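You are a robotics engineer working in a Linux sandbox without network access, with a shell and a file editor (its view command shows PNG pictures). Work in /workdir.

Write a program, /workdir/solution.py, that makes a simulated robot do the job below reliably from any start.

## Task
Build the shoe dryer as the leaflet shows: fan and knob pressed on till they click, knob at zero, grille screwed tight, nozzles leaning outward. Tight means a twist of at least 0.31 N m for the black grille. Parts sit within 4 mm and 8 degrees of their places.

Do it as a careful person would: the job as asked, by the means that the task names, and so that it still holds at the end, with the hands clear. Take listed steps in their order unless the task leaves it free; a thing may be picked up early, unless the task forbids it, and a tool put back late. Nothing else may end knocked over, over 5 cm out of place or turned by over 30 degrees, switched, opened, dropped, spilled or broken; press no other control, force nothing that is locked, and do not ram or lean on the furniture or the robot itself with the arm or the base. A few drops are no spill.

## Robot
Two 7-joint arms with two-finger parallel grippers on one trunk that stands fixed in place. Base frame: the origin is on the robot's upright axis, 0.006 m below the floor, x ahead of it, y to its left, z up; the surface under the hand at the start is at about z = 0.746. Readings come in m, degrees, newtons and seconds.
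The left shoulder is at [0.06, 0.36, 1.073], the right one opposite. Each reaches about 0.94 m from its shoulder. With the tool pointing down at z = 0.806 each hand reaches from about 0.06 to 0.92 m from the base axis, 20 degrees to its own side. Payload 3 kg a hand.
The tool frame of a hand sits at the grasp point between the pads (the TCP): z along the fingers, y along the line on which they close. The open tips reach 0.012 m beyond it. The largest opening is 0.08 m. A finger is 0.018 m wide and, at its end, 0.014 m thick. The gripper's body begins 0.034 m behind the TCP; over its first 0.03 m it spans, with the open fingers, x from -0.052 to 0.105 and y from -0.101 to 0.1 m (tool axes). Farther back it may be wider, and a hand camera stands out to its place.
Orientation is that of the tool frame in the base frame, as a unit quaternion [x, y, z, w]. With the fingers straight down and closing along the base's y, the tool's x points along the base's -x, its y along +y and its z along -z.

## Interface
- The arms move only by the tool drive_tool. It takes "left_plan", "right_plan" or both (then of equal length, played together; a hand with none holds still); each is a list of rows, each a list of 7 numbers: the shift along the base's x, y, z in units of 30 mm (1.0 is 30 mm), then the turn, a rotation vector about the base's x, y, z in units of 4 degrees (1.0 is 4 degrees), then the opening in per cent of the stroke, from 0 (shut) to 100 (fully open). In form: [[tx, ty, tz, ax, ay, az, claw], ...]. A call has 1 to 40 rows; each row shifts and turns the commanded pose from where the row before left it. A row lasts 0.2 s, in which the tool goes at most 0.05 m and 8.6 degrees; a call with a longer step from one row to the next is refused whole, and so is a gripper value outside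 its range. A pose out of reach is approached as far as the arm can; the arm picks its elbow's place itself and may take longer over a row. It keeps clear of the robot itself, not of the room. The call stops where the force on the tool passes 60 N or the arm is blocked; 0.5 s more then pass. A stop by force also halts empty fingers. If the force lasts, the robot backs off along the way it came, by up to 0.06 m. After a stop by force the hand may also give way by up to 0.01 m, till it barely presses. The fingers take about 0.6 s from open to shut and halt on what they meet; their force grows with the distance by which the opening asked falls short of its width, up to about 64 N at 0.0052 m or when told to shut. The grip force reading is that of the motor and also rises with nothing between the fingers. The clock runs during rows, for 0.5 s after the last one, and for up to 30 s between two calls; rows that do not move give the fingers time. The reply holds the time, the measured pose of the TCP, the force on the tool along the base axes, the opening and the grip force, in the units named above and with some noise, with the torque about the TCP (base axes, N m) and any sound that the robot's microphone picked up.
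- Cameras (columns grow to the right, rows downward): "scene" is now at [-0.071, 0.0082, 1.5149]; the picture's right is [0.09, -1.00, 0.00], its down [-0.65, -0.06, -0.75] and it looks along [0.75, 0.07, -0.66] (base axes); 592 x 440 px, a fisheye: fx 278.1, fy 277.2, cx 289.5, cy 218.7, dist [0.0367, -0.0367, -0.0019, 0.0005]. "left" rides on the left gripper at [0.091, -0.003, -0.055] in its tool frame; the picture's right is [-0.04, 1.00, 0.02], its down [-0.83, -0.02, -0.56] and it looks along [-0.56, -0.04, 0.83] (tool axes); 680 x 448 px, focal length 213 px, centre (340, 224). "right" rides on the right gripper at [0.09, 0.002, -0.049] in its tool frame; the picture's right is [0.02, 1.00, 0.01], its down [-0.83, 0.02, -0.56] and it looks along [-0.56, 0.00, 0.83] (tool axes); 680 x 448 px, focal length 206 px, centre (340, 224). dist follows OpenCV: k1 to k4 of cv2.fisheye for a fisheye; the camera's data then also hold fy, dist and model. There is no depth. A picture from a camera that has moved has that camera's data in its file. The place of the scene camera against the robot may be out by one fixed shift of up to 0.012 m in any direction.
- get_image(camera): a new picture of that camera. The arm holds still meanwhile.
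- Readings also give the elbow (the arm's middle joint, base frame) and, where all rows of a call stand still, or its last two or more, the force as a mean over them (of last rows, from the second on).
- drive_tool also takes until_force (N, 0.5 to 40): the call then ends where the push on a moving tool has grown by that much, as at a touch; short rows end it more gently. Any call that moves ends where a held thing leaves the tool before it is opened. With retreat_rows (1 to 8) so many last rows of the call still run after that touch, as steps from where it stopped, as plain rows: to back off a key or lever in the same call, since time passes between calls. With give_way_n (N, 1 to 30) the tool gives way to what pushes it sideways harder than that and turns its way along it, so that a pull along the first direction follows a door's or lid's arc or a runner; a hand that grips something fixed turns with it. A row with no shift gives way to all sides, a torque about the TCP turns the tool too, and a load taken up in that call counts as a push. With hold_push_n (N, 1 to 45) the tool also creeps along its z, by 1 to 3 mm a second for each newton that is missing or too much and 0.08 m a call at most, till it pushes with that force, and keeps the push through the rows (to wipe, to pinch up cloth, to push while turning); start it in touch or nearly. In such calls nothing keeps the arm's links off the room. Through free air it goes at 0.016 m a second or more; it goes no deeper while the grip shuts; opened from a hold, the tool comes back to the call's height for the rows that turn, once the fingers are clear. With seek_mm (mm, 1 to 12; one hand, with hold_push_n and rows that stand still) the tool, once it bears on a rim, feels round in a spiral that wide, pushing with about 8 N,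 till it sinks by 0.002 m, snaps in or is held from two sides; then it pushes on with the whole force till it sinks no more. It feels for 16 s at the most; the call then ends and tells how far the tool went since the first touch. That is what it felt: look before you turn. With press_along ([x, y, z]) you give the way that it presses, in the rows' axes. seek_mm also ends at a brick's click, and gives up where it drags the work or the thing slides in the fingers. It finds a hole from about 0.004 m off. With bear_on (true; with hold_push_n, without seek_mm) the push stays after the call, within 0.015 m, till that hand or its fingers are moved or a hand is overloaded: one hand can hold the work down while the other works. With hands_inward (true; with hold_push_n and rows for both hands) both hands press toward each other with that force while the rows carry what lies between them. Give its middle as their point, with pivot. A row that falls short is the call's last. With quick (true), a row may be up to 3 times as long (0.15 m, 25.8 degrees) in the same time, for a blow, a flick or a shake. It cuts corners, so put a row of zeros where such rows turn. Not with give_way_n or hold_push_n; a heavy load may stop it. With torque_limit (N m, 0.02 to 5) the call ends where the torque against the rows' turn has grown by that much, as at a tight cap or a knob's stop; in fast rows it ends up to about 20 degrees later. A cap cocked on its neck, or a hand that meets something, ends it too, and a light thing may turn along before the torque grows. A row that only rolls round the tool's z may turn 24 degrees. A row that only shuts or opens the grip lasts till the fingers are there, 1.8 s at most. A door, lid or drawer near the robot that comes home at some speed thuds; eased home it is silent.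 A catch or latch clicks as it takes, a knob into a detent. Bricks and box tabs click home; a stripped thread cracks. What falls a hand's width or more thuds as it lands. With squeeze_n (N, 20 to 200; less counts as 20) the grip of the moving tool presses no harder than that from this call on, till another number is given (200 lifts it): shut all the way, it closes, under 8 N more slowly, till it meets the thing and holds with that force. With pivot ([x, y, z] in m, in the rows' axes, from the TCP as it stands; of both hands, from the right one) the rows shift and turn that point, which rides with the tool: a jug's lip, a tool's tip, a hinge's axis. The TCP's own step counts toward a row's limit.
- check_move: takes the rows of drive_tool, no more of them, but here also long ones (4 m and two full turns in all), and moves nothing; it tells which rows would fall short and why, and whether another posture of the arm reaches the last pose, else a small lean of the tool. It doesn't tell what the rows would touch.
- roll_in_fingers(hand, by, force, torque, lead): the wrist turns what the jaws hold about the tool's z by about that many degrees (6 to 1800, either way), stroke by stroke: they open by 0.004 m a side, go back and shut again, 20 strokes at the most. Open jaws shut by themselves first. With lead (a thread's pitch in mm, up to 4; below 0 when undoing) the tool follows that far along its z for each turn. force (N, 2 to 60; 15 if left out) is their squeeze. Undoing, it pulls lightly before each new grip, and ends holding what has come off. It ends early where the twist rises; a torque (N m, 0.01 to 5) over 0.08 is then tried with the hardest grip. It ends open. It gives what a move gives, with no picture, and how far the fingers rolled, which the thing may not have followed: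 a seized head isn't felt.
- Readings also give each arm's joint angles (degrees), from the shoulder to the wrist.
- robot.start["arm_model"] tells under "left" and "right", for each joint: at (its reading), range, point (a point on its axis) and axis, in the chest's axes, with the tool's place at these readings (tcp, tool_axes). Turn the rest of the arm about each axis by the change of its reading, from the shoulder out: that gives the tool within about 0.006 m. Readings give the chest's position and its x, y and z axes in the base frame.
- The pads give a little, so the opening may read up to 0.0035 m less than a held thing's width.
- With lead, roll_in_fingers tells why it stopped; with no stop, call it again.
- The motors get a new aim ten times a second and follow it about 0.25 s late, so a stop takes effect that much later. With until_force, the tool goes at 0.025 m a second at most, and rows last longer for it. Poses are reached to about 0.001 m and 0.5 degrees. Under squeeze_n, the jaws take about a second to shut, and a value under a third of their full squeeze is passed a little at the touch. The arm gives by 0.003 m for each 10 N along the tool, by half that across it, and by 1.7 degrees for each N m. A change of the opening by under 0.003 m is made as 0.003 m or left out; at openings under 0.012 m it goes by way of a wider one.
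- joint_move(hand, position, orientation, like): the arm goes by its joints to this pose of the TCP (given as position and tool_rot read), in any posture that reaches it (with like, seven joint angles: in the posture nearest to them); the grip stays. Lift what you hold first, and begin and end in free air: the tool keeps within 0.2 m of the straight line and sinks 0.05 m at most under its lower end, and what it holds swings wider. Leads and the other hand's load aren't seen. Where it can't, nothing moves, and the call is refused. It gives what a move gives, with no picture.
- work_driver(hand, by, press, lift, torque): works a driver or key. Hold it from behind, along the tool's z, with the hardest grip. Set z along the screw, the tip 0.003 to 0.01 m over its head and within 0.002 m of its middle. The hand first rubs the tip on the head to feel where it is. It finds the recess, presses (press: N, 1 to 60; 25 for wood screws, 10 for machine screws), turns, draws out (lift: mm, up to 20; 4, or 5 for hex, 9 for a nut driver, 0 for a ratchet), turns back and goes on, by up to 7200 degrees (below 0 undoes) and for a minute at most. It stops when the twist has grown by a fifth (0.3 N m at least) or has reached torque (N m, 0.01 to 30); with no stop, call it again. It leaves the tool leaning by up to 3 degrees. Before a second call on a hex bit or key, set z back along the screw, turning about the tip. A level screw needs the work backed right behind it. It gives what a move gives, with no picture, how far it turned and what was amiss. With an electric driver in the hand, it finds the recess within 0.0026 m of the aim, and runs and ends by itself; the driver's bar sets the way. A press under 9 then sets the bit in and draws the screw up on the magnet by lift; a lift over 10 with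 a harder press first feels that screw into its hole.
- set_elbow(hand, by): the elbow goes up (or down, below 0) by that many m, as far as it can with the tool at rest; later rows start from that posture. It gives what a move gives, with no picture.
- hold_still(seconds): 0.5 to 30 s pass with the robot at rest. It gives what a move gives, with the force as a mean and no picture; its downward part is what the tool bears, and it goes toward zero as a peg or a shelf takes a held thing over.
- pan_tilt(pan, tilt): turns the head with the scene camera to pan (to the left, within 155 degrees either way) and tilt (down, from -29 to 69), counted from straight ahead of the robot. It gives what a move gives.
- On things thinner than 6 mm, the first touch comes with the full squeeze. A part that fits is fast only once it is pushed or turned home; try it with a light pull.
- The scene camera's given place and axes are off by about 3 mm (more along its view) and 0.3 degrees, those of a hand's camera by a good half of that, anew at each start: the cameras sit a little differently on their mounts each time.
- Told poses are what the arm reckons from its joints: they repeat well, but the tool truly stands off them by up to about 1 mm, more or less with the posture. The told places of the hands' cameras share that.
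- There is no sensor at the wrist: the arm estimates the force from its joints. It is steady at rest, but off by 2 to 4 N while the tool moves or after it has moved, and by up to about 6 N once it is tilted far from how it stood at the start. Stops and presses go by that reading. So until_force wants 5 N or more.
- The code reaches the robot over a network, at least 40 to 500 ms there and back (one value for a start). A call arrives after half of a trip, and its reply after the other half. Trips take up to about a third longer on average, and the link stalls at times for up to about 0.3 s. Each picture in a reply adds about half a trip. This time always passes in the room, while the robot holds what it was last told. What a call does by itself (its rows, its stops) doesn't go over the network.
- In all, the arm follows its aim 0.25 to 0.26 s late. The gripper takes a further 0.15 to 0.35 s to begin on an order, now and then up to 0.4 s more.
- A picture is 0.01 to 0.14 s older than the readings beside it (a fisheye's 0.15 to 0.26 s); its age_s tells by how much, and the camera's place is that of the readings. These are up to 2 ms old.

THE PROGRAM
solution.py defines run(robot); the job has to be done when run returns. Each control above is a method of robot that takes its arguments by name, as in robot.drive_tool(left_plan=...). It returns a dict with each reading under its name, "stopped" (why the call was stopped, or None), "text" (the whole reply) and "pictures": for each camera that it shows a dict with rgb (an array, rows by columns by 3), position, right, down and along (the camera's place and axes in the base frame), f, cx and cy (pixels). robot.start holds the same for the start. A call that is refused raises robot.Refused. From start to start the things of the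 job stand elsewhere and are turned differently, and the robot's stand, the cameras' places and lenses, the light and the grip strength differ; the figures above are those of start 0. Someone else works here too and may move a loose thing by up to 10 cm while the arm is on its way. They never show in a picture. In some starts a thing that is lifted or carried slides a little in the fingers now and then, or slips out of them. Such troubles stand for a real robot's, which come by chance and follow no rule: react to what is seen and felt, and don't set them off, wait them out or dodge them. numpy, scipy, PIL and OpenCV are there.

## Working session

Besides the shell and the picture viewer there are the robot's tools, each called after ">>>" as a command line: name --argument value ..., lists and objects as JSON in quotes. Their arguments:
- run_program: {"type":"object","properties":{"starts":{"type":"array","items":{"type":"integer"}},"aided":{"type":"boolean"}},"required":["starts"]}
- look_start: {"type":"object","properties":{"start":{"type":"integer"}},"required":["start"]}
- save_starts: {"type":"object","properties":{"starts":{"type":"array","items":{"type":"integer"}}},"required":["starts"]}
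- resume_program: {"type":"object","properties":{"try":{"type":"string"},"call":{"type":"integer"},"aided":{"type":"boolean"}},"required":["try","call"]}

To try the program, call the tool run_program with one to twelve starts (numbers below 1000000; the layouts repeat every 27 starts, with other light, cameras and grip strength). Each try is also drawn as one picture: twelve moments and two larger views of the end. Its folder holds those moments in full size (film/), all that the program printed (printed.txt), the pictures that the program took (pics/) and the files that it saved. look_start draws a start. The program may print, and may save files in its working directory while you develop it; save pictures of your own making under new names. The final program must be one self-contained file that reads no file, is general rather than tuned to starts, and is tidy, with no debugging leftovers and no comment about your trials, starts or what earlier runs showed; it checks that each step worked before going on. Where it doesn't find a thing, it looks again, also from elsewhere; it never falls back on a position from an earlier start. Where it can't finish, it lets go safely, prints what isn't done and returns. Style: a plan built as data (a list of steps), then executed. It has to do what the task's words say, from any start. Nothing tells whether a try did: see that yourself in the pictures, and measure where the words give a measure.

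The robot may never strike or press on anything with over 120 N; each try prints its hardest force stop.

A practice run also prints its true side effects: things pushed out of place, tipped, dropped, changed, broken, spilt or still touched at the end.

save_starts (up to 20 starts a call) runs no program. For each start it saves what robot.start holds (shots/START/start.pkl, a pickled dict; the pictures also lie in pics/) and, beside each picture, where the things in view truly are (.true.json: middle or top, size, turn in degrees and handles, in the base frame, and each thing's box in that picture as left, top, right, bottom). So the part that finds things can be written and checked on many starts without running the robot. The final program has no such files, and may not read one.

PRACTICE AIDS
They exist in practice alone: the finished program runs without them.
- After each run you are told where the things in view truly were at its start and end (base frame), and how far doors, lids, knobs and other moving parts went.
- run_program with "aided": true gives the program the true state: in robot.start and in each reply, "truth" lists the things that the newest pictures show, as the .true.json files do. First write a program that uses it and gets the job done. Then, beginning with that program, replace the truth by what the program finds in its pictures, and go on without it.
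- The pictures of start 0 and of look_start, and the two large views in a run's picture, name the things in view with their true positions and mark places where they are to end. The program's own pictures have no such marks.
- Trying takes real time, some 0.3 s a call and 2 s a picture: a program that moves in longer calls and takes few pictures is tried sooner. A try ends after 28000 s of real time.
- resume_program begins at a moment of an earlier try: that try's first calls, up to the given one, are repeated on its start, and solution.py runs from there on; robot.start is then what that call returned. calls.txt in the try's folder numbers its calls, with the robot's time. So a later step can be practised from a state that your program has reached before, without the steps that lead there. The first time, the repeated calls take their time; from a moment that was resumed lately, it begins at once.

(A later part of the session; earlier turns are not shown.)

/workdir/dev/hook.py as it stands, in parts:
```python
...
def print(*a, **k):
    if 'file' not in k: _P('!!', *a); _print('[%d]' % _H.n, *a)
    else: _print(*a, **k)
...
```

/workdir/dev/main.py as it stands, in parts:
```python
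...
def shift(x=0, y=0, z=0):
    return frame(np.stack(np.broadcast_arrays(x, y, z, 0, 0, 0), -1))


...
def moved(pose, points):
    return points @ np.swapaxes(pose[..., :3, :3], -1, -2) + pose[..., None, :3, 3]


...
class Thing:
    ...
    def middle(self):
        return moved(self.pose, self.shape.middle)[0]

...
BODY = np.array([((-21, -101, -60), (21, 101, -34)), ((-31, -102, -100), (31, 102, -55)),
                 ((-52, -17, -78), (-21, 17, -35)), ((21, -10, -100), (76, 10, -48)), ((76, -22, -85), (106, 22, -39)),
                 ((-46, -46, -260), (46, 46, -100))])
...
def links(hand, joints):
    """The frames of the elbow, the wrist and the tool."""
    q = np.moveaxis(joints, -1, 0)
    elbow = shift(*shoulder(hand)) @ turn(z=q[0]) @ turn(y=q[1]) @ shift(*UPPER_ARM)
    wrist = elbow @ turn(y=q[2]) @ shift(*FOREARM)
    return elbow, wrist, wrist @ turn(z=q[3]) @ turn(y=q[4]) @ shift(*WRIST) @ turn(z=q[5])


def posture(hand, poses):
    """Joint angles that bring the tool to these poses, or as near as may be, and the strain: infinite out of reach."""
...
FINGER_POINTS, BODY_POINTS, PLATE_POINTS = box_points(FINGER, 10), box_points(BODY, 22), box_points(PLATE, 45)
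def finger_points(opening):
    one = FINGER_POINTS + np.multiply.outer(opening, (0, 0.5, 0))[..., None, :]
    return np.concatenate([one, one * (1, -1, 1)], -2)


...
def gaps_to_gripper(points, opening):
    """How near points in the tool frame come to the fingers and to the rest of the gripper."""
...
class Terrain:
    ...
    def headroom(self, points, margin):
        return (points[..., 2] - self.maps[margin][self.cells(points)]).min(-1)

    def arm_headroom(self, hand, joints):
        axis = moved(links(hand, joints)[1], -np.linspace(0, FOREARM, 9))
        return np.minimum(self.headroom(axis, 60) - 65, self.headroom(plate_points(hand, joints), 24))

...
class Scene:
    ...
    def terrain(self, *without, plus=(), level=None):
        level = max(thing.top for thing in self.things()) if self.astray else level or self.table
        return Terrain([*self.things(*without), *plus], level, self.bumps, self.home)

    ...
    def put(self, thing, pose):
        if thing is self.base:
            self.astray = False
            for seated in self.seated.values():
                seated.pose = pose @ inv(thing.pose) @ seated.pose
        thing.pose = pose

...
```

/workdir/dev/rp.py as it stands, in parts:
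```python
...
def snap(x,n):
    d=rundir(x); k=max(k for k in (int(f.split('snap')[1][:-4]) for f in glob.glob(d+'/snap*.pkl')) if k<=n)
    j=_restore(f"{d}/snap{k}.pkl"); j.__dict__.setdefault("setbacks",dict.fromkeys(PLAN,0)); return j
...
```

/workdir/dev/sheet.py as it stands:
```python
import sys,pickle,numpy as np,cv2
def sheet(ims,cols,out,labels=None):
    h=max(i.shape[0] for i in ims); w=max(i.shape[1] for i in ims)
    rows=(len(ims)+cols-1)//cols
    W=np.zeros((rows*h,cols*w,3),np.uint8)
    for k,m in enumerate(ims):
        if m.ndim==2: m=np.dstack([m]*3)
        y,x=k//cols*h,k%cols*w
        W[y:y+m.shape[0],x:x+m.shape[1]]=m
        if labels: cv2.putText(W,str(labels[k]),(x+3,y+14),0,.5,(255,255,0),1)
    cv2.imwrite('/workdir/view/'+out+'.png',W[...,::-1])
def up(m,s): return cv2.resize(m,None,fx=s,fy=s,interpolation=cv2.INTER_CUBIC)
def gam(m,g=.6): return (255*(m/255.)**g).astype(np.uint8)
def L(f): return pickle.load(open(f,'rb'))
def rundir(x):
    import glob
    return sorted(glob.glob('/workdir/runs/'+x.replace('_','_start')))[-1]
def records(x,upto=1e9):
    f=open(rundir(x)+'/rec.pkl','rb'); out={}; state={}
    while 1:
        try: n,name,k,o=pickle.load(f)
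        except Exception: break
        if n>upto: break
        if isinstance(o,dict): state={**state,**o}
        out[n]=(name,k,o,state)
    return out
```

```bash
cd /workdir; sed -n 400,720p src/p4.py
```

```text
    def run(self):
        for step in iter(self.next_step, None):
            try:
                self.prepare(step, self.setbacks[step])
                if step is self.next_step():
                    self.carry_out(step)
            except Setback as setback:
                print(f"{step.name}: {setback}")
                self.scene.astray |= STRUCK in str(setback) and bool(self.scene.shapes)
                self.setbacks[step] += 1
                if self.setbacks[step] > 15:
                    return

    def next_step(self):
        self.done &= set(self.scene.seated)
        return next((step for step in PLAN if step.name not in self.done), None)

    def find_base(self):
        """Looks for a base that has left its place, while a hand that holds a part waits aside."""
        scene = self.scene
        if scene.astray and self.held:
            self.carry(parked(self.holder, scene.home) @ self.held.pose)
        for _ in range(3):
            if scene.astray:
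                scene.look_around(scene.base.middle, hand=OTHER.get(self.holder))
        scene.astray = False

    def withdraw(self):
        for action in (self.find_base, self.let_go, *(lambda hand=hand: self.scene.park(hand) for hand in HANDS)):
            try:
                action()
            except Setback as setback:
                print(f"withdrawing: {setback}")

    def prepare(self, step, setbacks):
        """Frees the hands and makes sure that the parts are known."""
        scene, concern = self.scene, self.concern
        if setbacks:
            self.withdraw()
            self.find_base()
            self.let_go()
        if not scene.shapes:
            scene.survey()
        if concern is not None:
            scene.look_around(concern, step, anyhow=setbacks > 0)
        self.concern = None
        for ahead, aside in ((0, 0), (0, -300), (0, 300), (-200, -200), (-200, 200), (150, -450), (0, 500)):
            at_hand = step.name in scene.seated or any(thing.shape.name == step.kind for thing in scene.loose)
            if at_hand and scene.missing() in ([], self.unseen):
                break
            scene.look_around(moved(scene.home, (ahead, aside, 0))[0], step, anyhow=True)
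        self.unseen = scene.missing()

    def carry_out(self, step):
        for _ in range(8):
            if step.name not in self.scene.seated:
                part, moves = self.route(step)
                for move in moves:
                    getattr(self, move.action)(step, move, part)
        if step.name not in self.scene.seated:
            raise Setback("the part was set down too often")
        getattr(self, step.finish)(step, self.scene.seated[step.name])
        self.done.add(step.name)
        self.concern, self.rig.clicked = None, False
        if not self.next_step():
            self.scene.look_around(self.scene.base.middle)

    # Choosing the moves

    def grips_of(self, shape):
        if shape.name not in self.grips:
            self.grips[shape.name] = Grips(shape)
        return self.grips[shape.name]

    def pick_costs(self, parts, *without):
        terrains = (self.scene.terrain(part, *without, level=min(part.foot, self.scene.table + BOARD)) for part in parts)
        return np.concatenate([self.grips_of(p.shape).costs([p.pose], t, from_above) for p, t in zip(parts, terrains)])

    def in_the_way(self, parts, further=True):
        """Yields the things that bar the most open grip on any of these parts, and then those that hem them in."""
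        scene = self.scene
        near = [t for t in (*scene.loose, scene.base) if t not in parts and min(norm(t.middle - p.middle) for p in parts) < 350]
        free = self.pick_costs(parts, *near)
        bars = [np.isinf(self.pick_costs(parts, *(t for t in near if t is not thing))) for thing in near]
        best = np.argmin(free + sum(bar * (8 if t in (scene.base, *dict(self.aside)) else 4) for t, bar in zip(near, bars)))
        barring = [thing for thing, bar in zip(near, bars) if bar.flat[best] and free.flat[best] < np.inf]
        yield from barring
        for thing in barring if further else ():
            yield from self.in_the_way([thing], further=False)

    def forethought(self, step):
        """Yields the things that have to be moved while the dryer is still low."""
        scene, to_come = self.scene, [s for s in PLAN if s.name not in self.scene.seated]
        parts = [Thing(scene.shapes[s.kind], scene.seat(s, s.turns[0])) for s in to_come]
        bare, built = scene.terrain(*scene.loose), scene.terrain(*scene.loose, plus=parts)
        if any(Router(self.grips_of(p.shape), "insert", [p.pose], bare).cost.min() > 3 for s, p in zip(to_come, parts) if s.onto):
            yield scene.base
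        for part in scene.loose if parts[to_come.index(step)].top > scene.base.top + 50 else ():
            now, later = (self.grips_of(part.shape).costs([part.pose], terrain, from_above).min() for terrain in (bare, built))
            if later >= max(4, now + 1) and self.setbacks[step] < 5:
                yield part
                yield from self.in_the_way([part])

    def route(self, step):
        """The thing to take next for this step and the moves to make with it."""
        scene, shape = self.scene, self.scene.shapes[step.kind]
        parts = [thing for thing in scene.loose if thing.shape is shape]
        if not parts:
            raise Setback("the part is not to be seen")
        for found in filter(None, map(self.way_aside, self.forethought(step))):
            return found
        router = Router(self.grips_of(shape), "insert", scene.seats(step), scene.terrain())
        turns = Rotation.random(400, random_state=RANDOM).as_rotvec(degrees=True)
        heights = np.linspace(scene.table + 210, max(scene.table + 210, *(t.top + 90 for t in scene.things())), len(turns))
        in_air = shift(450, np.clip(scene.home[1, 3] / 2, -50, 120), heights) @ turn(*turns.T) @ shift(*-shape.middle)
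        on_table = scene.free_places(parts, 0)
        return router.route(parts, self.pick_costs(parts), on_table, in_air) or self.make_room(parts)

    def make_room(self, parts):
        scene, away = self.scene, -np.sign(parts[0].middle[1])
        beside = norm(parts[0].middle - scene.base.middle) < 280
        for thing in [*self.in_the_way(parts), *parts] + [scene.base] * int(beside):
            found = self.way_aside(thing, away)
            if found:
                return found
        self.concern, self.aside, scene.bumps = parts[0].middle, [], []
        scene.loose.remove(parts[0])
        raise Setback("no hand can bring the part to its seat")

    def way_aside(self, thing, side=0):
        """What to take hold of and the moves that bring a thing toward the free front of the table, if there are any."""
        is_base = thing is self.scene.base
        found = self.by_sliding(side) if is_base else self.by_carrying(thing) or self.by_dragging(thing)
        if not found or self.aside.count((thing, found[1][-1].action)) > 1 + 2 * abs(side) * is_base:
            return None
        self.aside.append((thing, found[1][-1].action))
        return found

    def by_sliding(self, side):
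        """The base is drawn forward, and a little to the given side, by a socket or by a duct that stands in one."""
        scene, base = self.scene, self.scene.base
        ahead, aside, _ = moved(inv(scene.home), base.middle)[0]
        handles = [base, *(thing for thing in scene.seated.values() if thing.shape.kind.reversible)]
        costs = [self.pick_costs([t])[0] + self.grips_of(t.shape).askew + (t.top - base.top) / 20 for t in handles]
        handle, total = min(zip(handles, costs), key=lambda pair: pair[1].min())
        h, g = np.unravel_index(total.argmin(), total.shape)
        for across in (35 * side * (side * aside < 50), 0):
            slide = scene.home @ shift(-45, across) @ inv(scene.home)
            free = Terrain(scene.loose, scene.table).headroom(moved(slide @ base.pose, base.shape.skin), 2) >= 0
            if free and ahead > -65 - 60 * abs(side) and total.min() < np.inf:
                return handle, [Move("draw", HANDS[h], g, slide @ handle.pose)]
        return None

    def in_one_grip(self, part, action, places, terrain):
        router = Router(self.grips_of(part.shape), action, places, terrain)
        total = self.pick_costs([part])[0] + router.cost
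        h, g = np.unravel_index(total.argmin(), total.shape)
        return (part, [Move("pick", HANDS[h], g, part.pose), *router.chain[h, g]]) if total.min() < np.inf else None

    def by_carrying(self, part):
        return self.in_one_grip(part, "set_down", self.scene.free_places([part], 150), self.scene.terrain())

    def by_dragging(self, part):
        """The drag after which a part is easiest to take, be it with the things around it or once they are gone."""
        scene, tools = self.scene, pokes(part)
        if part.top > scene.table + 62 or self.pick_costs([part]).min() < np.inf:
            return None
        terrains = scene.terrain(part, level=part.foot), scene.terrain(*scene.things(scene.leaflet), level=part.foot)
        offsets = np.concatenate([np.zeros((1, 3)), *(circle(length, 0, 16) for length in (30, 50, 70, 100))])
        swept = moved(part.pose, part.shape.skin[:300]) + np.multiply.outer((0.25, 0.5, 0.75, 1), offsets[:, None])
        offsets = offsets[(terrains[0].headroom(swept, 2).min(0) > -3) | ~offsets.any(1)]
        picks = [self.grips_of(part.shape).costs(shift(*offsets.T) @ part.pose, t, from_above).min((1, 2)) for t in terrains]
        costs = np.minimum(picks, 12).sum(0) + norm(offsets, axis=1) / 100
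        for offset in offsets[np.argsort(costs)[:(costs < costs[0]).sum()]]:
            total = 5 * tools[:, 2, 2] + [sum(terrains[0].cost(hand, at, np.zeros(len(at))) for at in (tools, shift(*offset) @ tools))
                                          for hand in HANDS]
            if total.min() < np.inf:
                h, g = np.unravel_index(total.argmin(), total.shape)
                return part, [Move("drag", HANDS[h], g, shift(*offset) @ part.pose)]
        return self.by_raking(part)

    def by_raking(self, part):
        """A part beyond reach is drawn in with the far end of a long one."""
        scene, outward = self.scene, min((part.middle - shoulder(hand) for hand in HANDS), key=norm)
        rakes = [thing for thing in scene.loose if thing.top > scene.table + 90 and thing is not part]
        heading = turn(z=np.degrees(np.arctan2(outward[1], outward[0])))
        beyond, lean, about = lattice((35, 50, 65, 95), (30, 45, 60), range(0, 360, 90)).T
        poses = shift(*part.middle) @ heading @ shift(beyond) @ turn(y=-lean) @ turn(z=about)
        terrain = scene.terrain(plus=[Thing(thing.shape, shift(*STROKE * share * heading[:3, 0]) @ thing.pose)
                                      for thing in scene.things(part, scene.leaflet) for share in (0.33, 0.67, 1)])
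        for rake in sorted(rakes, key=lambda thing: -thing.top) if norm(outward) > 900 else ():
            skins = moved(poses, rake.shape.skin[:600])
            rise = 4 - terrain.headroom(skins, 6)
            places = (shift(z=rise) @ poses)[skins[..., 2].min(1) + rise < part.top - 12]
            found = len(places) and self.in_one_grip(rake, "rake", places, terrain)
            if found:
                return found
        return None

    def best_grip(self, part):
        """The hand and the grip with which to work on a part where it is."""
        grips = self.grips_of(part.shape)
        total = self.pick_costs([part])[0] + grips.askew + grips.poorness
        if total.min() == np.inf:
            raise Setback("no hand gets at the part")
        h, g = np.unravel_index(total.argmin(), total.shape)
        return HANDS[h], g

    # Keeping an eye on things

    @property
    def carried(self):
        return Thing(self.held.shape, self.rig.pose(self.holder) @ self.held.pose)

    @property
    def least(self):
        """The likeness wanted of a close picture. It sinks for a step that keeps failing, as it may in deep shadow."""
        return SURE * (0.55 - 0.35 * ramp(self.setbacks[self.next_step()], 1, 5))

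    def check_hold(self):
        self.concern = self.carried.middle
        if self.rig.opening(self.holder) < 5:
            self.holder = self.held = None
            raise Setback(DROPPED)

    def follow_held(self, view, strained=False):
        """Measures how the part sits in the fingers. strained: it has borne a load and may well have slid."""
        self.check_hold()
        part, tool, others = self.carried, self.rig.pose(self.holder), self.scene.things()
        steady = fit(part, [view], others, (0.3, 0.7, 0.2, 0.3, 0.1, 0.7), tool)
        slid, sunk = (fit(Thing(part.shape, raised(tool, -drop) @ self.held.pose), [view], others, (3, 0.7, 4, 1, 6, 1.5), tool)
                      for drop in (0, 14))
        scores = [likeness(thing, [view], others, coloured=0) or SURE for thing in (steady, slid, sunk)]
        if scores[2] > scores[1] + 0.06:
            slid, scores[1] = sunk, scores[2]
        spots = [view.pixel(moved(view.inward @ thing.pose, part.shape.core)) for thing in (steady, slid)]
        if max(scores) < 0.9 * self.least:
            raise Setback("the part does not sit in the fingers as it should")
        has_slid = scores[1] > scores[0] + 0.06 and np.percentile(norm(spots[1] - spots[0], axis=1), 80) > 3 * (not strained)
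        part = slid if has_slid else steady
        try:
            self.check_marks(part, view, others)
        finally:
            self.held.pose = inv(tool) @ part.pose

    def check_marks(self, part, view, others):
        """Turns the part by its marks. The knob's pointer counts only once the knob is upright."""
        if part.shape.name == "knob" and part.pose[2, 2] < 0.96:
            return
        before, part.pose = part.pose, as_marked(part, [view], others, lambda twin: 0.04 * (twin is part)).pose
        if norm(way(before, part.pose)[3:]) > 22:
            self.concern = None
            raise Setback(f"the {part.shape.name} is turned another way than it seemed")

    def watch(self, hand, *things):
        """Takes a picture and follows the held part and these things in it."""
        view = self.rig.look(hand)
        if self.held:
            self.follow_held(view)
        for thing in things:
            self.concern = thing.middle
            if not self.scene.follow(thing, [view], [self.carried] if self.held else [], self.least):
                self.scene.astray = thing is self.scene.base
                raise Setback(f"the {thing.shape.name} is not where it was")
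            if thing in self.scene.loose:
                self.check_marks(thing, view, self.scene.things(thing))
        return view

    # Handling a part

    def approach(self, hand, part, grip, opening):
        """Brings the open fingers down to a grip on the part. Returns by how much they have stopped short."""
        rig, scene = self.rig, self.scene
        watched = [scene.base] * (part in scene.seated.values()) + [part]
        self.concern = part.middle
        scene.park(OTHER[hand])
        rig.asked[hand] = opening
        rise = max(part.top - (part.pose @ grip)[2, 3], 0)
        rig.travel(hand, raised(part.pose @ grip, rise + 35), scene.terrain())
        self.watch(hand, *watched)
        rig.reach(hand, within_reach(hand, raised(part.pose @ grip, rise + 18)))
        for _ in range(2):
            short = rig.lower(hand, part.pose @ grip)
            if short < 2:
                break
        self.watch(hand, *watched)
        return short

    def close_on(self, hand, width):
        self.rig.grip(hand, 0)
        if not -5.5 < self.rig.opening(hand) - width < 3:
            self.rig.grip(hand, width + Grips.SLACK)
            raise Setback("the fingers did not close on the part")

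    def take_hold(self, hand, part, g):
        rig, grips = self.rig, self.grips_of(part.shape)
        try:
            short = self.approach(hand, part, grips.poses[g], grips.openings[g])
            tips = moved(rig.pose(hand), finger_points(rig.opening(hand)))
            if short > np.clip((part.top - tips[:, 2].min()) / 2.5, 4, 8):
                self.scene.bumps.append(tips[tips[:, 2] < tips[:, 2].min() + 3])
                raise Setback("the fingers met something on the way down")
            rig.reach(hand, shift(z=short + 0.5 if short > 1.5 else 0) @ part.pose @ grips.poses[g], pace=5)
            if short < 1.5:
                rig.idle[hand] = rig.weigh(hand)
            self.close_on(hand, grips.widths[g])
        except Setback as setback:
            if LEANT in str(setback):
                self.scene.bumps.append(self.scene.terrain().lowest_of_arm(hand, rig.pose(hand)))
            self.back_out(hand, part)
            raise

    def back_out(self, hand, part):
        height = part.top + 35 - self.rig.pose(hand)[2, 3]
        if height > 3:
            self.rig.drive(hand, within_reach(hand, raised(self.rig.pose(hand), height)), pace=12)

    def lift_off(self, hand, part):
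        """Opens the fingers and lifts them off the part."""
        rig = self.rig
        rig.bear(hand, 0)
```

```bash
cd /workdir; sed -n 720,1010p src/p4.py; ls runs/090_start260 runs/090_start260/pics; cat runs/090_start260/printed.txt | head -30; ls runs/083_start260 runs/083_start268
```

```text
        rig.bear(hand, 0)
        rig.grip(hand, rig.opening(hand) + Grips.SLACK + 1)
        self.back_out(hand, part)

    def release(self):
        """Leaves the held part where it is, and returns it."""
        self.rig.bear(self.holder, 0)
        hand, part = self.holder, self.held
        part.pose = self.carried.pose
        self.holder = self.held = None
        self.lift_off(hand, part)
        return part

    def carry(self, place):
        """Takes the held part to a pose in free air."""
        try:
            self.rig.travel(self.holder, place @ inv(self.held.pose), self.scene.terrain(),
                            [moved(self.held.pose, self.held.shape.skin[:400])])
        finally:
            self.check_hold()

    def let_go(self):
        """Puts a part that is still held down on the table, in the way that takes the least tipping."""
        if not self.held:
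            return
        self.check_hold()
        hand, places = self.holder, self.scene.free_places([self.picked], 0)
        tools = places @ inv(self.held.pose)
        cost = self.scene.terrain().cost(hand, shift(z=3) @ tools, np.full(len(tools), self.rig.opening(hand) + Grips.SLACK))
        place = places[np.argmin(np.minimum(cost, 50) + 5 * tools[:, 2, 2])]
        self.carry(shift(z=30) @ place)
        self.rig.lower(hand, shift(z=-10) @ place @ inv(self.held.pose))
        self.scene.loose.append(self.release())
        self.scene.look_around(self.scene.loose[-1].middle, anyhow=True)

    # The moves

    def pick(self, step, move, part):
        rig, hand = self.rig, move.hand
        self.take_hold(hand, part, move.grip)
        self.scene.loose.remove(part)
        self.picked = Thing(part.shape, part.pose)
        on_peg = part.shape.kind.hollow and abs(part.pose[2, 2]) > 0.9 and part.foot > self.scene.table + BOARD / 2
        self.holder, self.held, part.pose = hand, part, inv(rig.pose(hand)) @ part.pose
        start = rig.pose(hand)
        if not self.lifts_alone(hand) and on_peg:
            self.work_off(hand, start)

    def lifts_alone(self, hand):
        """Lifts the held part by more than a peg's height. The weight and the wood grain tell if its board comes along."""
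        rig, before = self.rig, self.watch(hand)
        rig.reach(hand, shift(z=17) @ rig.pose(hand), pace=6, within=3)
        load, stays = (rig.idle[hand] - rig.weigh(hand))[2], ground_stays(self.picked, before, self.watch(hand))
        return load < 2 + 50 * stays

    def work_off(self, hand, start):
        """Rocks a part that sits tight on its peg slowly about its foot, so that the board's weight draws the peg out."""
        rig, foot, width = self.rig, shift(*self.picked.pose[:2, 3], self.picked.foot), self.rig.opening(hand)
        leans = shift(z=13) @ foot @ turn(*np.outer(self.picked.pose[:3, 0], (0, 5, -5, 0))) @ inv(foot) @ start
        board = self.scene.table + BOARD
        for count in range(1, 21):
            rig.reach(hand, leans[0], pace=6, within=3)
            rig.drive(hand, *leans, pace=0.5)
            slipping = rig.opening(hand) < width - 1.5
            if slipping or count % 5 == 0:
                alone = self.lifts_alone(hand)
                self.follow_held(rig.look(hand), strained=True)
                if alone and self.carried.foot > board + 18:
                    return
                if slipping or self.carried.foot < self.picked.foot + 23:
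                    break
        back = shift(*(self.picked.pose - self.carried.pose)[:2, 3], min(0, board + 5 - self.carried.foot))
        rig.drive(hand, back @ rig.pose(hand), pace=3, until_force=10)
        self.release()
        raise Setback("the part is not yet off its peg")

    def draw(self, step, move, handle):
        """Slides the base over the table."""
        rig, hand, base = self.rig, move.hand, self.scene.base
        self.take_hold(hand, handle, move.grip)
        start = rig.pose(hand)
        rig.drive(hand, move.place @ inv(handle.pose) @ start, pace=5, until_force=25)
        self.scene.put(base, shift(*(rig.pose(hand) - start)[:2, 3]) @ base.pose)
        self.lift_off(hand, handle)
        self.scene.look_around(base.middle)

    def drag(self, step, move, part):
        """Slides a part that can't be gripped over the table, under the shut fingertips, as long as they stay on it."""
        rig, hand = self.rig, move.hand
        self.approach(hand, part, inv(part.pose) @ shift(z=-4) @ pokes(part)[move.grip], 0)
        rig.push(hand, 8)
        stretch, level = shift(*(move.place - part.pose)[:2, 3] / 5), rig.pose(hand)[2, 3]
        for _ in range(5):
            rig.drive(hand, stretch @ rig.pose(hand), pace=3, hold_push_n=8, press_along=[0, 0, -1])
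            if rig.pose(hand)[2, 3] < level - BOARD - 2:
                break
            part.pose = stretch @ part.pose
        self.back_out(hand, part)
        self.scene.look_around(part.middle, anyhow=True)

    def rake(self, step, move, part):
        """Lowers the held part behind another one and draws it toward the shoulder."""
        rig, hand = self.rig, move.hand
        inward = (shoulder(hand) - move.place[:3, 3])[:2]
        self.carry(shift(z=40) @ move.place)
        self.watch(hand)
        rig.lower(hand, move.place @ inv(self.held.pose))
        rig.drive(hand, shift(*STROKE * inward / norm(inward)) @ rig.pose(hand), pace=3, until_force=15)
        self.let_go()
        self.scene.look_around(move.place[:2, 3] + STROKE * inward / norm(inward), anyhow=True)

    def set_down(self, step, move, part):
        rig, hand = self.rig, move.hand
        self.carry(shift(z=25) @ move.place)
        self.watch(hand)
        tool = move.place @ inv(self.held.pose)
        rig.reach(hand, shift(z=14) @ tool)
        rig.lower(hand, shift(z=-8) @ tool)
        self.release()
        part.pose = shift(z=part.foot - self.scene.table if part.foot > self.scene.table + 4 else 0) @ move.place
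        expected, settles = part.middle, propped(part)
        if not settles:
            self.scene.loose.append(part)
            self.watch(hand, part)
        if settles or norm(part.middle - expected) > 4:
            self.scene.look_around(part.middle, anyhow=True)

    def hand_over(self, step, move, part):
        rig, giver, taker, grips = self.rig, self.holder, move.hand, self.grips_of(part.shape)
        grip = grips.poses[move.grip]
        self.scene.park(taker)
        self.carry(shift(y=120 * SIDE[giver]) @ move.place)
        self.watch(giver)
        rig.asked[taker] = grips.openings[move.grip] + 6
        rig.travel(taker, move.place @ grip @ shift(z=-50), self.scene.terrain())
        try:
            rig.reach(giver, move.place @ inv(self.held.pose))
            for back in (-25, 0):
                self.check_hold()
                seen = fit(self.carried, [rig.look(taker)], [], (1.5, 1.5, 1.5, 1, 1, 1))
                rig.reach(taker, seen.pose @ grip @ shift(z=back), pace=8)
            self.close_on(taker, grips.widths[move.grip])
            self.holder, part.pose = taker, inv(rig.pose(taker)) @ seen.pose
            rig.grip(giver, rig.opening(giver) + 16)
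        finally:
            free = giver if self.holder == taker else taker
            rig.drive(free, rig.pose(free) @ shift(z=-55), pace=12)
            for hand in (giver, taker):
                rig.drive(hand, shift(y=80 * SIDE[hand]) @ rig.pose(hand))
            self.scene.park(free)
        self.watch(taker)

    def insert(self, step, move, part):
        """Brings the part over its seat and lowers it in, with new tries close by where it stays on the rim."""
        rig, scene, hand = self.rig, self.scene, move.hand
        carrier = scene.carriers(step)[-1]
        local, depth = inv(carrier.pose) @ move.place, step.depth * part.shape.scale
        self.carry(shift(z=max(depth + 22, scene.base.top + 12 - scene.seat(step)[2, 3])) @ move.place)
        rig.clicked = False
        for attempt in range(30 if step.onto else 5):
            self.watch(hand, *scene.carriers(step))
            tool = shift(*RANDOM.normal(0, 0.8 * ramp(attempt, 1, 4), 2)) @ carrier.pose @ local @ inv(self.held.pose)
            rig.reach(hand, shift(z=depth + 5) @ tool, pace=10)
            if attempt:
                if self.goes_in(step, hand, tool, max(0.62 * depth, depth - 4)):
                    break
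                rig.drive(hand, shift(z=depth + 5 - rig.height(hand, tool)) @ rig.pose(hand), pace=5, until_force=8)
        else:
            raise Setback("the part does not go in")
        height = max(0, rig.height(hand, tool))
        scene.seated[step.name] = self.release()
        part.pose = shift(z=height) @ carrier.pose @ local
        self.gauge(step, hand, part)

    def goes_in(self, step, hand, tool, rim):
        """Lowers the tool to a pose. Returns whether the part has passed the rim without tipping in the fingers."""
        rig, axis = self.rig, self.held.pose[:3, 2]
        if rig.lower(hand, shift(z=-7) @ tool) - 7 > rim and not step.onto:
            rig.push(hand, 8, seek_mm=4)
            rig.bear(hand, 0)
        self.check_hold()
        if rig.height(hand, tool) < -5:
            raise Setback("the part meets no seat")
        for force in (12, 20, 30, None) if rig.height(hand, tool) < rim else ():
            if step.onto:
                self.follow_held(rig.look(hand), strained=True)
            if angle(axis, self.held.pose[:3, 2]) > 6:
                break
            if not force or step.finish != "rest" or rig.height(hand, tool) < (2.2 if step.onto else 1.3):
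                return True
            rig.bear(hand, force)
        return False

    # Finishing a step

    def gauge(self, step, hand, part):
        """Sees how high a part stands in its seat."""
        scene = self.scene
        view, others = self.watch(hand, scene.base), scene.things(part)
        heights = np.arange(0, step.depth, 1.5) + scene.seat(step)[2, 3] - part.foot
        part.pose = max(shift(z=heights) @ part.pose, key=lambda pose: (
            likeness(Thing(part.shape, pose), [view], others, coloured=0) or 0) - 0.001 * pose[2, 3])
        if not scene.follow(part, [view], [], self.least):
            raise Setback("the part is not in its seat")
        if step.kind == "knob":
            self.check_marks(part, view, others)

    def set_pointer(self, step, knob):
        """Turns the knob in its seat till it points as the leaflet shows."""
        for tries_left in (3, 2, 1, 0):
            error = way(knob.pose, self.scene.seat(step, step.turns[0]))[5]
            if abs(error) < 5.5 - tries_left:
                return
            if tries_left:
                hand, g = self.best_grip(knob)
                self.take_hold(hand, knob, g)
                grip = inv(knob.pose) @ self.rig.pose(hand)
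                poses = knob.pose @ turn(z=np.linspace(0, error, 12)) @ grip
                self.rig.play(hand, way(poses[:-1], poses[1:]), torque_limit=0.4)
                knob.pose = self.rig.pose(hand) @ inv(grip)
                self.lift_off(hand, knob)
                self.gauge(step, hand, knob)
        raise Setback("the knob does not point at zero")

    def rest(self, step, part):
        """Makes sure that the part is right down in its seat."""
        for force in (15, 30, 45, None):
            if part.foot - self.scene.seat(step)[2, 3] < 2.5:
                return
            if force:
                hand, g = self.best_grip(part)
                self.take_hold(hand, part, g)
                self.rig.bear(hand, force)
                self.lift_off(hand, part)
                self.gauge(step, hand, part)
        raise Setback("the part does not go right down")

    def click(self, step, part):
        """Presses on the part with shut fingers till it clicks."""
        rig, grips = self.rig, self.grips_of(part.shape)
        if rig.clicked:
            return
        hand, g = self.best_grip(part)
        tips = moved(grips.poses[g], finger_points(0.0))
        lowest = tips[tips[:, 2] < tips[:, 2].min() + 1].mean(0)
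        self.approach(hand, part, shift(*2 * part.shape.middle - lowest - (0, 0, 1)) @ grips.poses[g], 0)
        pressed = sum((rig.bear(hand, force) for force in (15, 30, 42, 52) if not rig.clicked), np.zeros(6))
        rig.play(hand, [-pressed / 3] * 3)
        self.lift_off(hand, part)
        if not rig.clicked:
            raise Setback("there was no click")
        self.gauge(step, hand, part)

    def click_at_zero(self, step, knob):
        for action in (self.set_pointer, self.click, self.set_pointer):
            action(step, knob)

    def screw(self, step, part):
        """Turns the part clockwise, as far as the wrist goes with each grip, till it is tight."""
        rig, grips = self.rig, self.grips_of(part.shape)
        straight = np.flatnonzero(grips.askew < 0.01)
        for _ in range(7):
            ways = [(LIMITS[hand][1, 5] - joints[5], hand, g) for hand in HANDS for g in straight
                    for joints, strain in [posture(hand, part.pose @ grips.poses[g])] if strain < np.inf]
            if not ways:
                raise Setback("no hand gets at the part")
            room, hand, g = max(ways, key=lambda w: w[0] + 200 * np.sign(SIDE[w[1]] * (part.middle[1] + 20)))
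            self.take_hold(hand, part, g)
            rig.push(hand, 20)
            start = rig.pose(hand)
            tight = rig.twist(hand, min(room, 240), torque=0.55) and rig.twist(hand, 14, torque=0.35)
            self.sunk += (start - rig.pose(hand))[2, 3]
            part.pose = rig.pose(hand) @ inv(start) @ part.pose
            self.lift_off(hand, part)
            if tight and self.sunk > 1.2:
                return
        raise Setback("the thread does not take")


def run(robot):
    job = Job(robot)
    job.run()
    job.withdraw()
    left = [step.name for step in PLAN if step.name not in job.done]
    print("Not done: " + ", ".join(left) if left else "The shoe dryer is built.")
runs/090_start260:
calls.txt
film
film.png
pics
printed.txt
solution.py

runs/090_start260/pics:
744_left.json
744_left.png
745_right.json
745_right.png
746_scene.json
746_scene.png
[('left_position', [0.7856, 0.0759, 0.9962]), ('left_tool_rot', [-0.268, 0.915, 0.146, 0.265]), ('left_contact_force', [0.8, -1.3, -2.4]), ('left_torque', [0.23, -0.12, -0.08]), ('left_gripper_width', 0.0316), ('left_gripper_force', 0.0), ('left_joint angles', [37.5, 42.5, -14.4, 73.8, -28.7, 56.9, 74.6]), ('left_elbow', [0.2892, 0.2098, 1.252]), ("left joints allow a turn about the tool's z of", [290.0, -70.0])]
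scene [('shoe dryer base', [0.665, 0.012, 0.778], 0), ('short black duct', [0.593, -0.067, 0.833], 180), ('teal nozzle', [0.593, -0.079, 0.9], 0), ('short black duct', [0.595, 0.094, 0.833], 0), ('teal nozzle', [0.737, 0.104, 0.956], 0), ('long white duct', [0.737, 0.091, 0.861], 0), ('teal nozzle', [0.871, 0.238, 0.796], 0), ('long white duct', [0.735, -0.069, 0.861], 0), ('teal nozzle', [0.735, -0.082, 0.956], 0), ('yellow charcoal cartridge', [0.663, -0.069, 0.787], 0), ('yellow charcoal cartridge', [0.666, 0.092, 0.787], 0), ('blue filter', [0.665, 0.013, 0.803], 0), ('black grille', [0.665, 0.012, 0.812], 0), ('orange timer knob', [0.587, 0.013, 0.804], 0), ('shoe dryer leaflet', [1.011, 0.142, 0.872], 0), ('nozzle board', [0.756, 0.295, 0.75], 0)]
runs/083_start260:

runs/083_start268:
```

```bash
cd /workdir; tail -25 runs/090_start260/calls.txt | cut -c1-260; ls runs/090_start260/film
```

```text
663 1236.4 s hold_still
664 1237.8 s drive_tool
665 1241.0 s drive_tool
666 1242.8 s drive_tool
667 1244.4 s drive_tool
668 1245.5 s drive_tool
669 1247.1 s drive_tool
670 1248.7 s drive_tool
671 1250.5 s drive_tool
672 1252.0 s drive_tool
673 1253.2 s joint_move
674 1254.8 s drive_tool
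675 1256.5 s drive_tool
676 1258.1 s drive_tool
677 1258.5 s get_image
678 1260.6 s drive_tool
679 1262.8 s drive_tool
680 1263.0 s get_image
681 1264.9 s drive_tool
682 1266.6 s drive_tool
683 1266.9 s get_image
684 1277.1 s drive_tool
685 1277.4 s get_image
686 1277.9 s get_image
687 1278.3 s get_image
00_0s.png
01_32s.png
02_82s.png
03_153s.png
04_215s.png
05_306s.png
06_491s.png
07_674s.png
08_838s.png
09_984s.png
10_1213s.png
11_1279s.png
```

View /workdir/runs/090_start260/pics/746_scene.png

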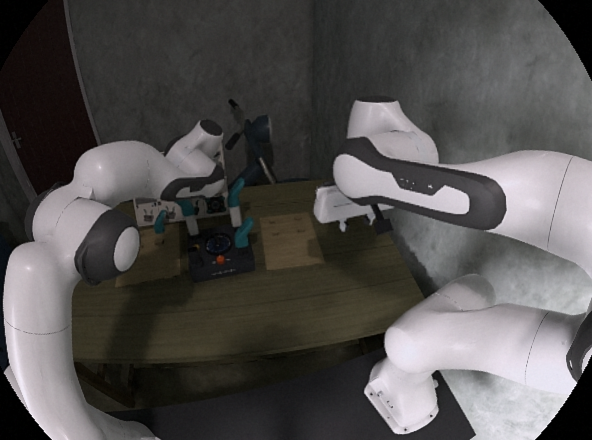

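View /workdir/runs/090_start260/pics/744_left.png

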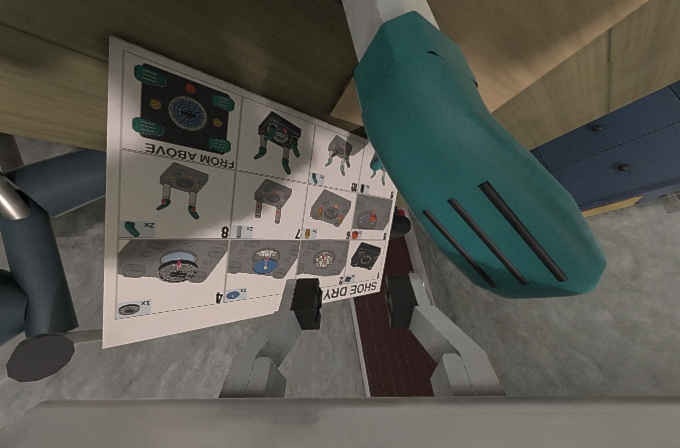

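```bash
cd /workdir; cat dev/rp.py | head -60; cat dev/hook.py | head -80; ls runs/085_start260 | head -40; sed -n 1,60p src/p1.py
```

```text
"""replay helpers: job=replay('014_10',snap,upto) runs the current code on recorded replies"""
import os; os.environ['OMP_NUM_THREADS']='1'; os.environ['OPENBLAS_NUM_THREADS']='1'
import sys,glob,time,pickle
from sheet import *
exec(compile(open('/workdir/dev/main.py').read(),'/workdir/dev/main.py','exec'))
exec(open('/workdir/dev/hook.py').read().split("_lk = likeness")[0])
_s=open('/workdir/dev/hook.py').read(); exec(_s[_s.index('def _restore'):_s.index("_wrap(Job, 'prepare'")])
np.set_printoptions(precision=2)
def snap(x,n):
    d=rundir(x); k=max(k for k in (int(f.split('snap')[1][:-4]) for f in glob.glob(d+'/snap*.pkl')) if k<=n)
    j=_restore(f"{d}/snap{k}.pkl"); j.__dict__.setdefault("setbacks",dict.fromkeys(PLAN,0)); return j
def view(R,n,job):
    name,k,o,st=R[n]; v=View(k['camera'],o['pictures'][k['camera']],st,job.rig.mounts); v.truth=o.get('truth'); return v
def true_thing(v,shape,near):
    c=[x for x in v.truth if _tn(shape.name) in x['name']]; x=min(c,key=lambda x:norm(np.array(x['centre'])*1000-near))
    return Thing(shape,shift(*np.array(x['centre'])*1000)@turn(z=x['yaw'])@shift(*-shape.middle))
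def draw(v,things,z=1,crop=None,size=300,others=None,pad=12):
    lo=np.zeros(2,int); m=gam(v.rgb,.7)
    if crop is not None:
        uv=v.pixel(moved(v.inward@crop.pose,crop.shape.corners)); lo=np.clip(uv.min(0)-pad,0,[650,420]).astype(int); hi=np.clip(uv.max(0)+pad,lo+20,[680,448]).astype(int)
        m=m[lo[1]:hi[1],lo[0]:hi[0]]; z=size/max(hi-lo)
    m=cv2.resize(m,None,fx=z,fy=z,interpolation=cv2.INTER_CUBIC)
    for t in things:
        o=Outline(t,v,[x for x in (others or things) if x is not t],0)
        for q in (v.pixel(o.points)-lo+.5)*z-.5: cv2.circle(m,tuple(np.round(q).astype(int).tolist()),0 if z<2.5 else 1,(255,0,0) if t.shape.name!='knob' else (0,0,255),-1)
    return m


# ---- dev hook
import pickle as _pk, time as _tm, sys as _sys, traceback as _tb, os as _os
np.set_printoptions(suppress=True, linewidth=200, precision=1)
class _H:
    n = 0; log = None; rec = None; truth = []; job = None; t = 0; resume = None; last = None
def _P(*a):
    if _H.log is None: _H.log = open('log.txt', 'w')
    print(*a, file=_H.log, flush=True)
def _tn(n): return {'long duct': 'long white', 'short duct': 'short black', 'nozzle': 'teal nozzle'}.get(n, n)
def _err(t):
    c = [x for x in _H.truth or [] if _tn(t.shape.name) in x['name']]
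    if not c: return ''
    x = min(c, key=lambda x: norm(np.array(x['centre']) * 1000 - t.middle))
    yaw = np.degrees(np.arctan2(t.pose[1, 0], t.pose[0, 0])); per = {'fan': 30, 'filter': 1e-3, 'cartridge': 1e-3, 'grille': 180, 'long duct': 180, 'short duct': 180}.get(t.shape.name, 360)
    return 'err %s yaw %.0f tilt %.1f/%d' % (t.middle - np.array(x['centre']) * 1000, (yaw - x['yaw'] + per / 2) % per - per / 2, angle(t.pose[:3, 2], np.array([0, 0, 1])), x['tilt'])
class _Rec:
    def __init__(s, robot):
        s.r = robot; s.start = robot.start; s.Refused = robot.Refused; s.f = open('rec.pkl', 'wb'); _pk.dump((_H.n, 'start', {}, dict(robot.start)), s.f)
    def __getattr__(s, name):
        def f(**k):
            st = [fr.name for fr in _tb.extract_stack()[:-2] if not fr.name.startswith(('_', '<')) and fr.name not in ('play', 'run', 'carry_out', 'main')]
            try: o = getattr(s.r, name)(**k)
            except s.Refused as e:
                _H.n += 1; _P(_H.n, 'REFUSED', name, e); _pk.dump((_H.n, name, k, str(e)), s.f); raise
            _H.n += 1; _pk.dump((_H.n, name, k, dict(o)), s.f); s.f.flush()
            if name == 'get_image': _H.truth = o.get('truth'); _P(' ', _H.n, 'img', k['camera'], '/'.join(st[-3:])); return o
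            if name == 'hold_still': return o
            h = k.get('hand') or ('left' if 'left_plan' in k else 'right'); rows = np.array(k.get(h + '_plan', [[0] * 7]))
            if h + '_position' not in o: _P(' ', _H.n, name, o['text']); return o
            _H.t = o['time_s']; T = tool_pose(o, h)
            extra = [l for l in o['text'].split('\n') if l and not l.startswith(('time_s', 'left_', 'right_', 'chest', 'head')) and 'joints allow' not in l]
            _P(' ', _H.n, 't%.0f' % _H.t, h[0].upper(), '/'.join(st[-3:]), name[:5] * (name != 'drive_tool'), len(rows), rows[:, :3].sum(0) * 30, *[f'{a}={b}' for a, b in k.items() if 'plan' not in a and a != 'press_along'],
               '->', T[:3, 3], 'F', np.array(o[h + '_contact_force']), 'Tz', o[h + '_torque'][2], 'w%.1f' % (o[h + '_gripper_width'] * 1000), 'E%.0f' % norm(links(h, posture(h, T)[0])[0][:3, 3] - np.array(o[h + '_elbow']) * 1000), *[e[:130] for e in extra])
            return o
        return f
def _wrap(cls, name, before=None, after=None):
    if not hasattr(cls, name): return
    old = getattr(cls, name)
    def _f(self, *a, **k):
        c = before(self, *a, **k) if before else None
        r = old(self, *a, **k)
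        if after: after(self, r, c, *a, **k)
        return r
    setattr(cls, name, _f)
_lk = likeness
def likeness(thing, *a, **k):
    r = _lk(thing, *a, **k); _H.prev, _H.last = _H.last, r
    return r
def _snap(self, step, setbacks):
    _H.job = self; robot = self.rig.robot; self.rig.robot = None; g = self.grips; self.grips = {}
    _pk.dump(_plain((self, RANDOM.bit_generator.state)), open(f'snap{_H.n}.pkl', 'wb')); self.rig.robot = robot; self.grips = g
    _P('== STEP', step.name, setbacks, 'call', _H.n, 't', _H.t, 'cpu %.0f' % _tm.process_time())
def _plain(o, memo=None):
    import io
    class P(_pk.Pickler):
        def persistent_id(s, x):
            if isinstance(x, type) and globals().get(x.__name__) is x and x.__module__ == Job.__module__: return ('cls', x.__name__)
            if isinstance(x, Kind): return ('kind', [k for k in KINDS if KINDS[k] is x][0])
    b = io.BytesIO(); P(b).dump(o); return b.getvalue()
def _restore(path):
    import io
    class U(_pk.Unpickler):
        def persistent_load(s, p): return globals()[p[1]] if p[0] == 'cls' else KINDS[p[1]]
    job, state = U(io.BytesIO(_pk.load(open(path, 'rb')))).load(); RANDOM.bit_generator.state = state
    return job
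_wrap(Job, 'prepare', _snap)
def _route(self, r, c, step, *a, **k):
    if r: _P('  ROUTE', r[0].shape.name, r[0].middle, *['%s %s g%d lean%.0f' % (m.action, m.hand, m.grip, angle((m.place @ self.grips[r[0].shape.name].poses[m.grip])[:3, 2], DOWN[:3, 2])) for m in r[1]])
_wrap(Job, 'route', None, _route)
_wrap(Job, 'follow_held', lambda s, *a, **k: s.held.pose.copy(), lambda s, r, c, *a, **k: _P('      held', s.held.shape.name, _H.prev and round(float(_H.prev), 2), _H.last and round(float(_H.last), 2), way(c, s.held.pose), _err(s.carried)))
_wrap(Scene, 'follow', lambda s, t, *a, **k: t.pose.copy(), lambda s, r, c, t, *a, **k: _P('      follow', t.shape.name, _H.last and round(float(_H.last), 2), way(c, t.pose), _err(t), '' if r else 'LOST'))
_wrap(Scene, 'search', None, lambda s, r, c, shape, *a, **k: _P('      search', shape.name, r and (r.middle, _err(r))))
_wrap(Scene, 'survey', None, lambda s, r, c: _P('  SURVEY scale %.4f table %.1f' % (s.base.shape.scale, s.table), *[way(np.eye(4), m) for m in s.rig.mounts.values()], s.missing()))
_wrap(Job, 'gauge', None, lambda s, r, c, step, hand, part: _P('      gauge %.1f' % (part.foot - s.scene.seat(step)[2, 3])))
_wrap(Rig, 'lower', None, lambda s, r, c, *a, **k: _P('      short %.1f' % r))
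_print = print
def print(*a, **k):
    if 'file' not in k: _P('!!', *a); _print('[%d]' % _H.n, *a)
calls.txt
film
film.png
log.txt
pics
printed.txt
rec.pkl
snap0.pkl
snap107.pkl
snap132.pkl
snap187.pkl
snap223.pkl
snap267.pkl
snap293.pkl
snap342.pkl
snap358.pkl
snap441.pkl
snap469.pkl
snap514.pkl
snap571.pkl
snap582.pkl
snap638.pkl
snap691.pkl
snap740.pkl
snap790.pkl
solution.py
"""Builds the shoe dryer of the leaflet.

Every thing is found by fitting its shape to the pictures of the hand cameras. For each step of PLAN a grip is
chosen that suits both where the part lies and where it goes, if need be by way of the table or the other hand.
Lengths are in mm, angles in degrees, and poses are 4 x 4 matrices in the robot's base frame.
"""
from copy import copy
from dataclasses import dataclass
from functools import cached_property, reduce
from itertools import product

import cv2
import numpy as np
from numpy.linalg import inv, norm
from scipy.spatial import ConvexHull, cKDTree
from scipy.spatial.transform import Rotation


# ------------------------------------------------------------------------------------------------------ the plan

@dataclass(frozen=True)
class Step:
    name: str
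    kind: str
    seat: tuple           # the middle of the part's underside on the dryer's base, whose dial is at -y
    depth: float          # how far the part slides in before it sits
    turns: tuple          # the turns on the base that are all as the leaflet shows
    finish: str = "rest"  # rest, click, click_at_zero or screw
    onto: str = None      # the step whose part carries this one, where that is not the base


ANY_TURN = tuple(range(0, 360, 15))
PLAN = [
    Step("fan", "fan", (0, 0, 30.4), 10.7, ANY_TURN, "click"),
    Step("filter", "filter", (0, 0, 60), 9.3, ANY_TURN),
    Step("grille", "grille", (0, 0, 61), 8.3, ANY_TURN, "screw"),
    Step("knob", "knob", (0, -83, 60.5), 8.7, (0,), "click_at_zero"),
    Step("first cartridge", "cartridge", (-86, 0, 26), 34, ANY_TURN),
    Step("second cartridge", "cartridge", (86, 0, 26), 34, ANY_TURN),
    Step("first long duct", "long duct", (-86, 76, 60), 22, (0, 180)),
    Step("second long duct", "long duct", (86, 76, 60), 22, (0, 180)),
    Step("first high nozzle", "nozzle", (86, 76, 180), 20, (0,), onto="second long duct"),
    Step("second high nozzle", "nozzle", (-86, 76, 180), 20, (180,), onto="first long duct"),
    Step("first short duct", "short duct", (-86, -76, 60), 22, (0, 180)),
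    Step("second short duct", "short duct", (86, -76, 60), 22, (0, 180)),
    Step("first low nozzle", "nozzle", (86, -76, 120), 20, (0,), onto="second short duct"),
    Step("second low nozzle", "nozzle", (-86, -76, 120), 20, (180,), onto="first short duct"),
]


class Setback(Exception):
    """Something did not go as planned: the step has to look again and start over."""


# ------------------------------------------------------------------------------------------------------ geometry

RANDOM = np.random.default_rng(0)


def frame(change):
```

```bash
cd /workdir/dev; cat > t260.py <<'E'
from rp import *
j=snap('085_260',790); s=j.scene
print(s.base.middle, s.table, s.base.shape.scale, list(s.seated), [(t.shape.name,t.middle) for t in s.loose], s.leaflet.middle)
s.put(s.base, shift(665-s.base.middle[0],12-s.base.middle[1])@s.base.pose)
for k,t in s.seated.items(): print(k,t.middle,t.top)
T=np.eye(4); T[:3,:3]=Rotation.from_quat([-0.268, 0.915, 0.146, 0.265]).as_matrix(); T[:3,3]=(785.6,75.9,996.2)
ter=s.terrain()
for m in (2,6,12,24,60): print(m,ter.headroom(moved(T,BODY_POINTS),m),ter.headroom(moved(T,finger_points(31.6)),m),ter.headroom(moved(T,finger_points(80.)),m))
q=posture('left',T); print(q, ter.arm_headroom('left',q[0]), links('left',q[0])[0][:3,3])
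n=s.seated['first high nozzle']; n2=s.seated['second high nozzle']
for t in (n,n2):
    P=moved(inv(T)@t.pose,t.shape.skin); print(t.middle,gaps_to_gripper(P,31.6))
    for b in BODY: 
        d=np.maximum(b[0]-P,P-b[1]).max(-1); print('   ',b.tolist(),d.min(),P[d.argmin()])
E
python t260.py
```

```text
[700.62  28.18 779.28] 739.7799711578886 0.9343256739564088 ['fan', 'filter', 'grille', 'knob', 'first cartridge', 'second cartridge', 'first long duct', 'second long duct', 'first high nozzle', 'second high nozzle', 'first short duct', 'second short duct', 'first low nozzle'] [('nozzle', array([840.16, 366.81, 796.76]))] [994.52 143.57 884.63]
fan [665.27  12.04 780.23] 792.8881362186836
filter [665.31  11.64 803.41] 810.4693207327954
grille [664.84  11.99 810.79] 826.7391940752952
knob [587.96  22.19 803.86] 812.0801510037786
first cartridge [675.71  91.8  786.22] 809.4452084264012
second cartridge [654.14 -67.99 786.98] 810.241165951603
first long duct [746.45  82.06 860.62] 926.0867280121962
second long duct [724.67 -76.86 861.06] 926.5157824870748
first high nozzle [723.27 -89.52 955.45] 1003.4284986743347
second high nozzle [748.76  94.65 956.18] 1004.2212665449678
first short duct [605.42 100.77 833.03] 870.4712248198084
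second short duct [583.91 -58.15 833.02] 870.3975388045953
first low nozzle [582.56 -70.31 900.03] 948.4001651880915
2 40.69642310389895 -4.435757220866549 -16.019079232632635
6 39.23864148253119 -7.935452045085299 -16.4977531584002
12 30.066827517687443 -13.037014545085299 -17.373216634949017
24 18.889703494249943 -18.8982205997728 -17.853624349792767
60 2.8727454986128578 -23.646833080152646 -17.853624349792767
(array([-27.75,  41.97,  72.81,  39.41,  60.25, -79.05]), array(0.28)) 176.2919602282709 [ 301.31  233.06 1252.78]
[723.27 -89.52 955.45] (np.float64(100.12246451624105), np.float64(53.9928856022145))
    [[-21, -101, -60], [21, 101, -34]] 90.12246451624105 [ 111.12 -121.69  -83.8 ]
    [[-31, -102, -100], [31, 102, -55]] 80.12246451624105 [ 111.12 -121.69  -83.8 ]
    [[-52, -17, -78], [-21, 17, -35]] 132.12246451624105 [ 111.12 -121.69  -83.8 ]
    [[21, -10, -100], [76, 10, -48]] 66.16085824409086 [142.16 -76.16 -29.83]
    [[76, -22, -85], [106, 22, -39]] 53.9928856022145 [142.84 -75.99 -28.06]
    [[-46, -46, -260], [46, 46, -100]] 66.74849503951836 [ 112.75 -112.65  -69.21]
[748.76  94.65 956.18] (np.float64(-0.7562464592584774), np.float64(29.884861701317966))
    [[-21, -101, -60], [21, 101, -34]] 29.884861701317966 [10.37 65.03 -4.12]
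    [[-31, -102, -100], [31, 102, -55]] 50.884861701317966 [10.37 65.03 -4.12]
    [[-52, -17, -78], [-21, 17, -35]] 34.98853156640196 [13.23 51.86 -0.01]
    [[21, -10, -100], [76, 10, -48]] 45.75703658840022 [24.36 55.76 -2.26]
    [[76, -22, -85], [106, 22, -39]] 39.543472724152224 [36.46 51.13  0.47]
    [[-46, -46, -260], [46, 46, -100]] 95.88486170131796 [10.37 65.03 -4.12]
```

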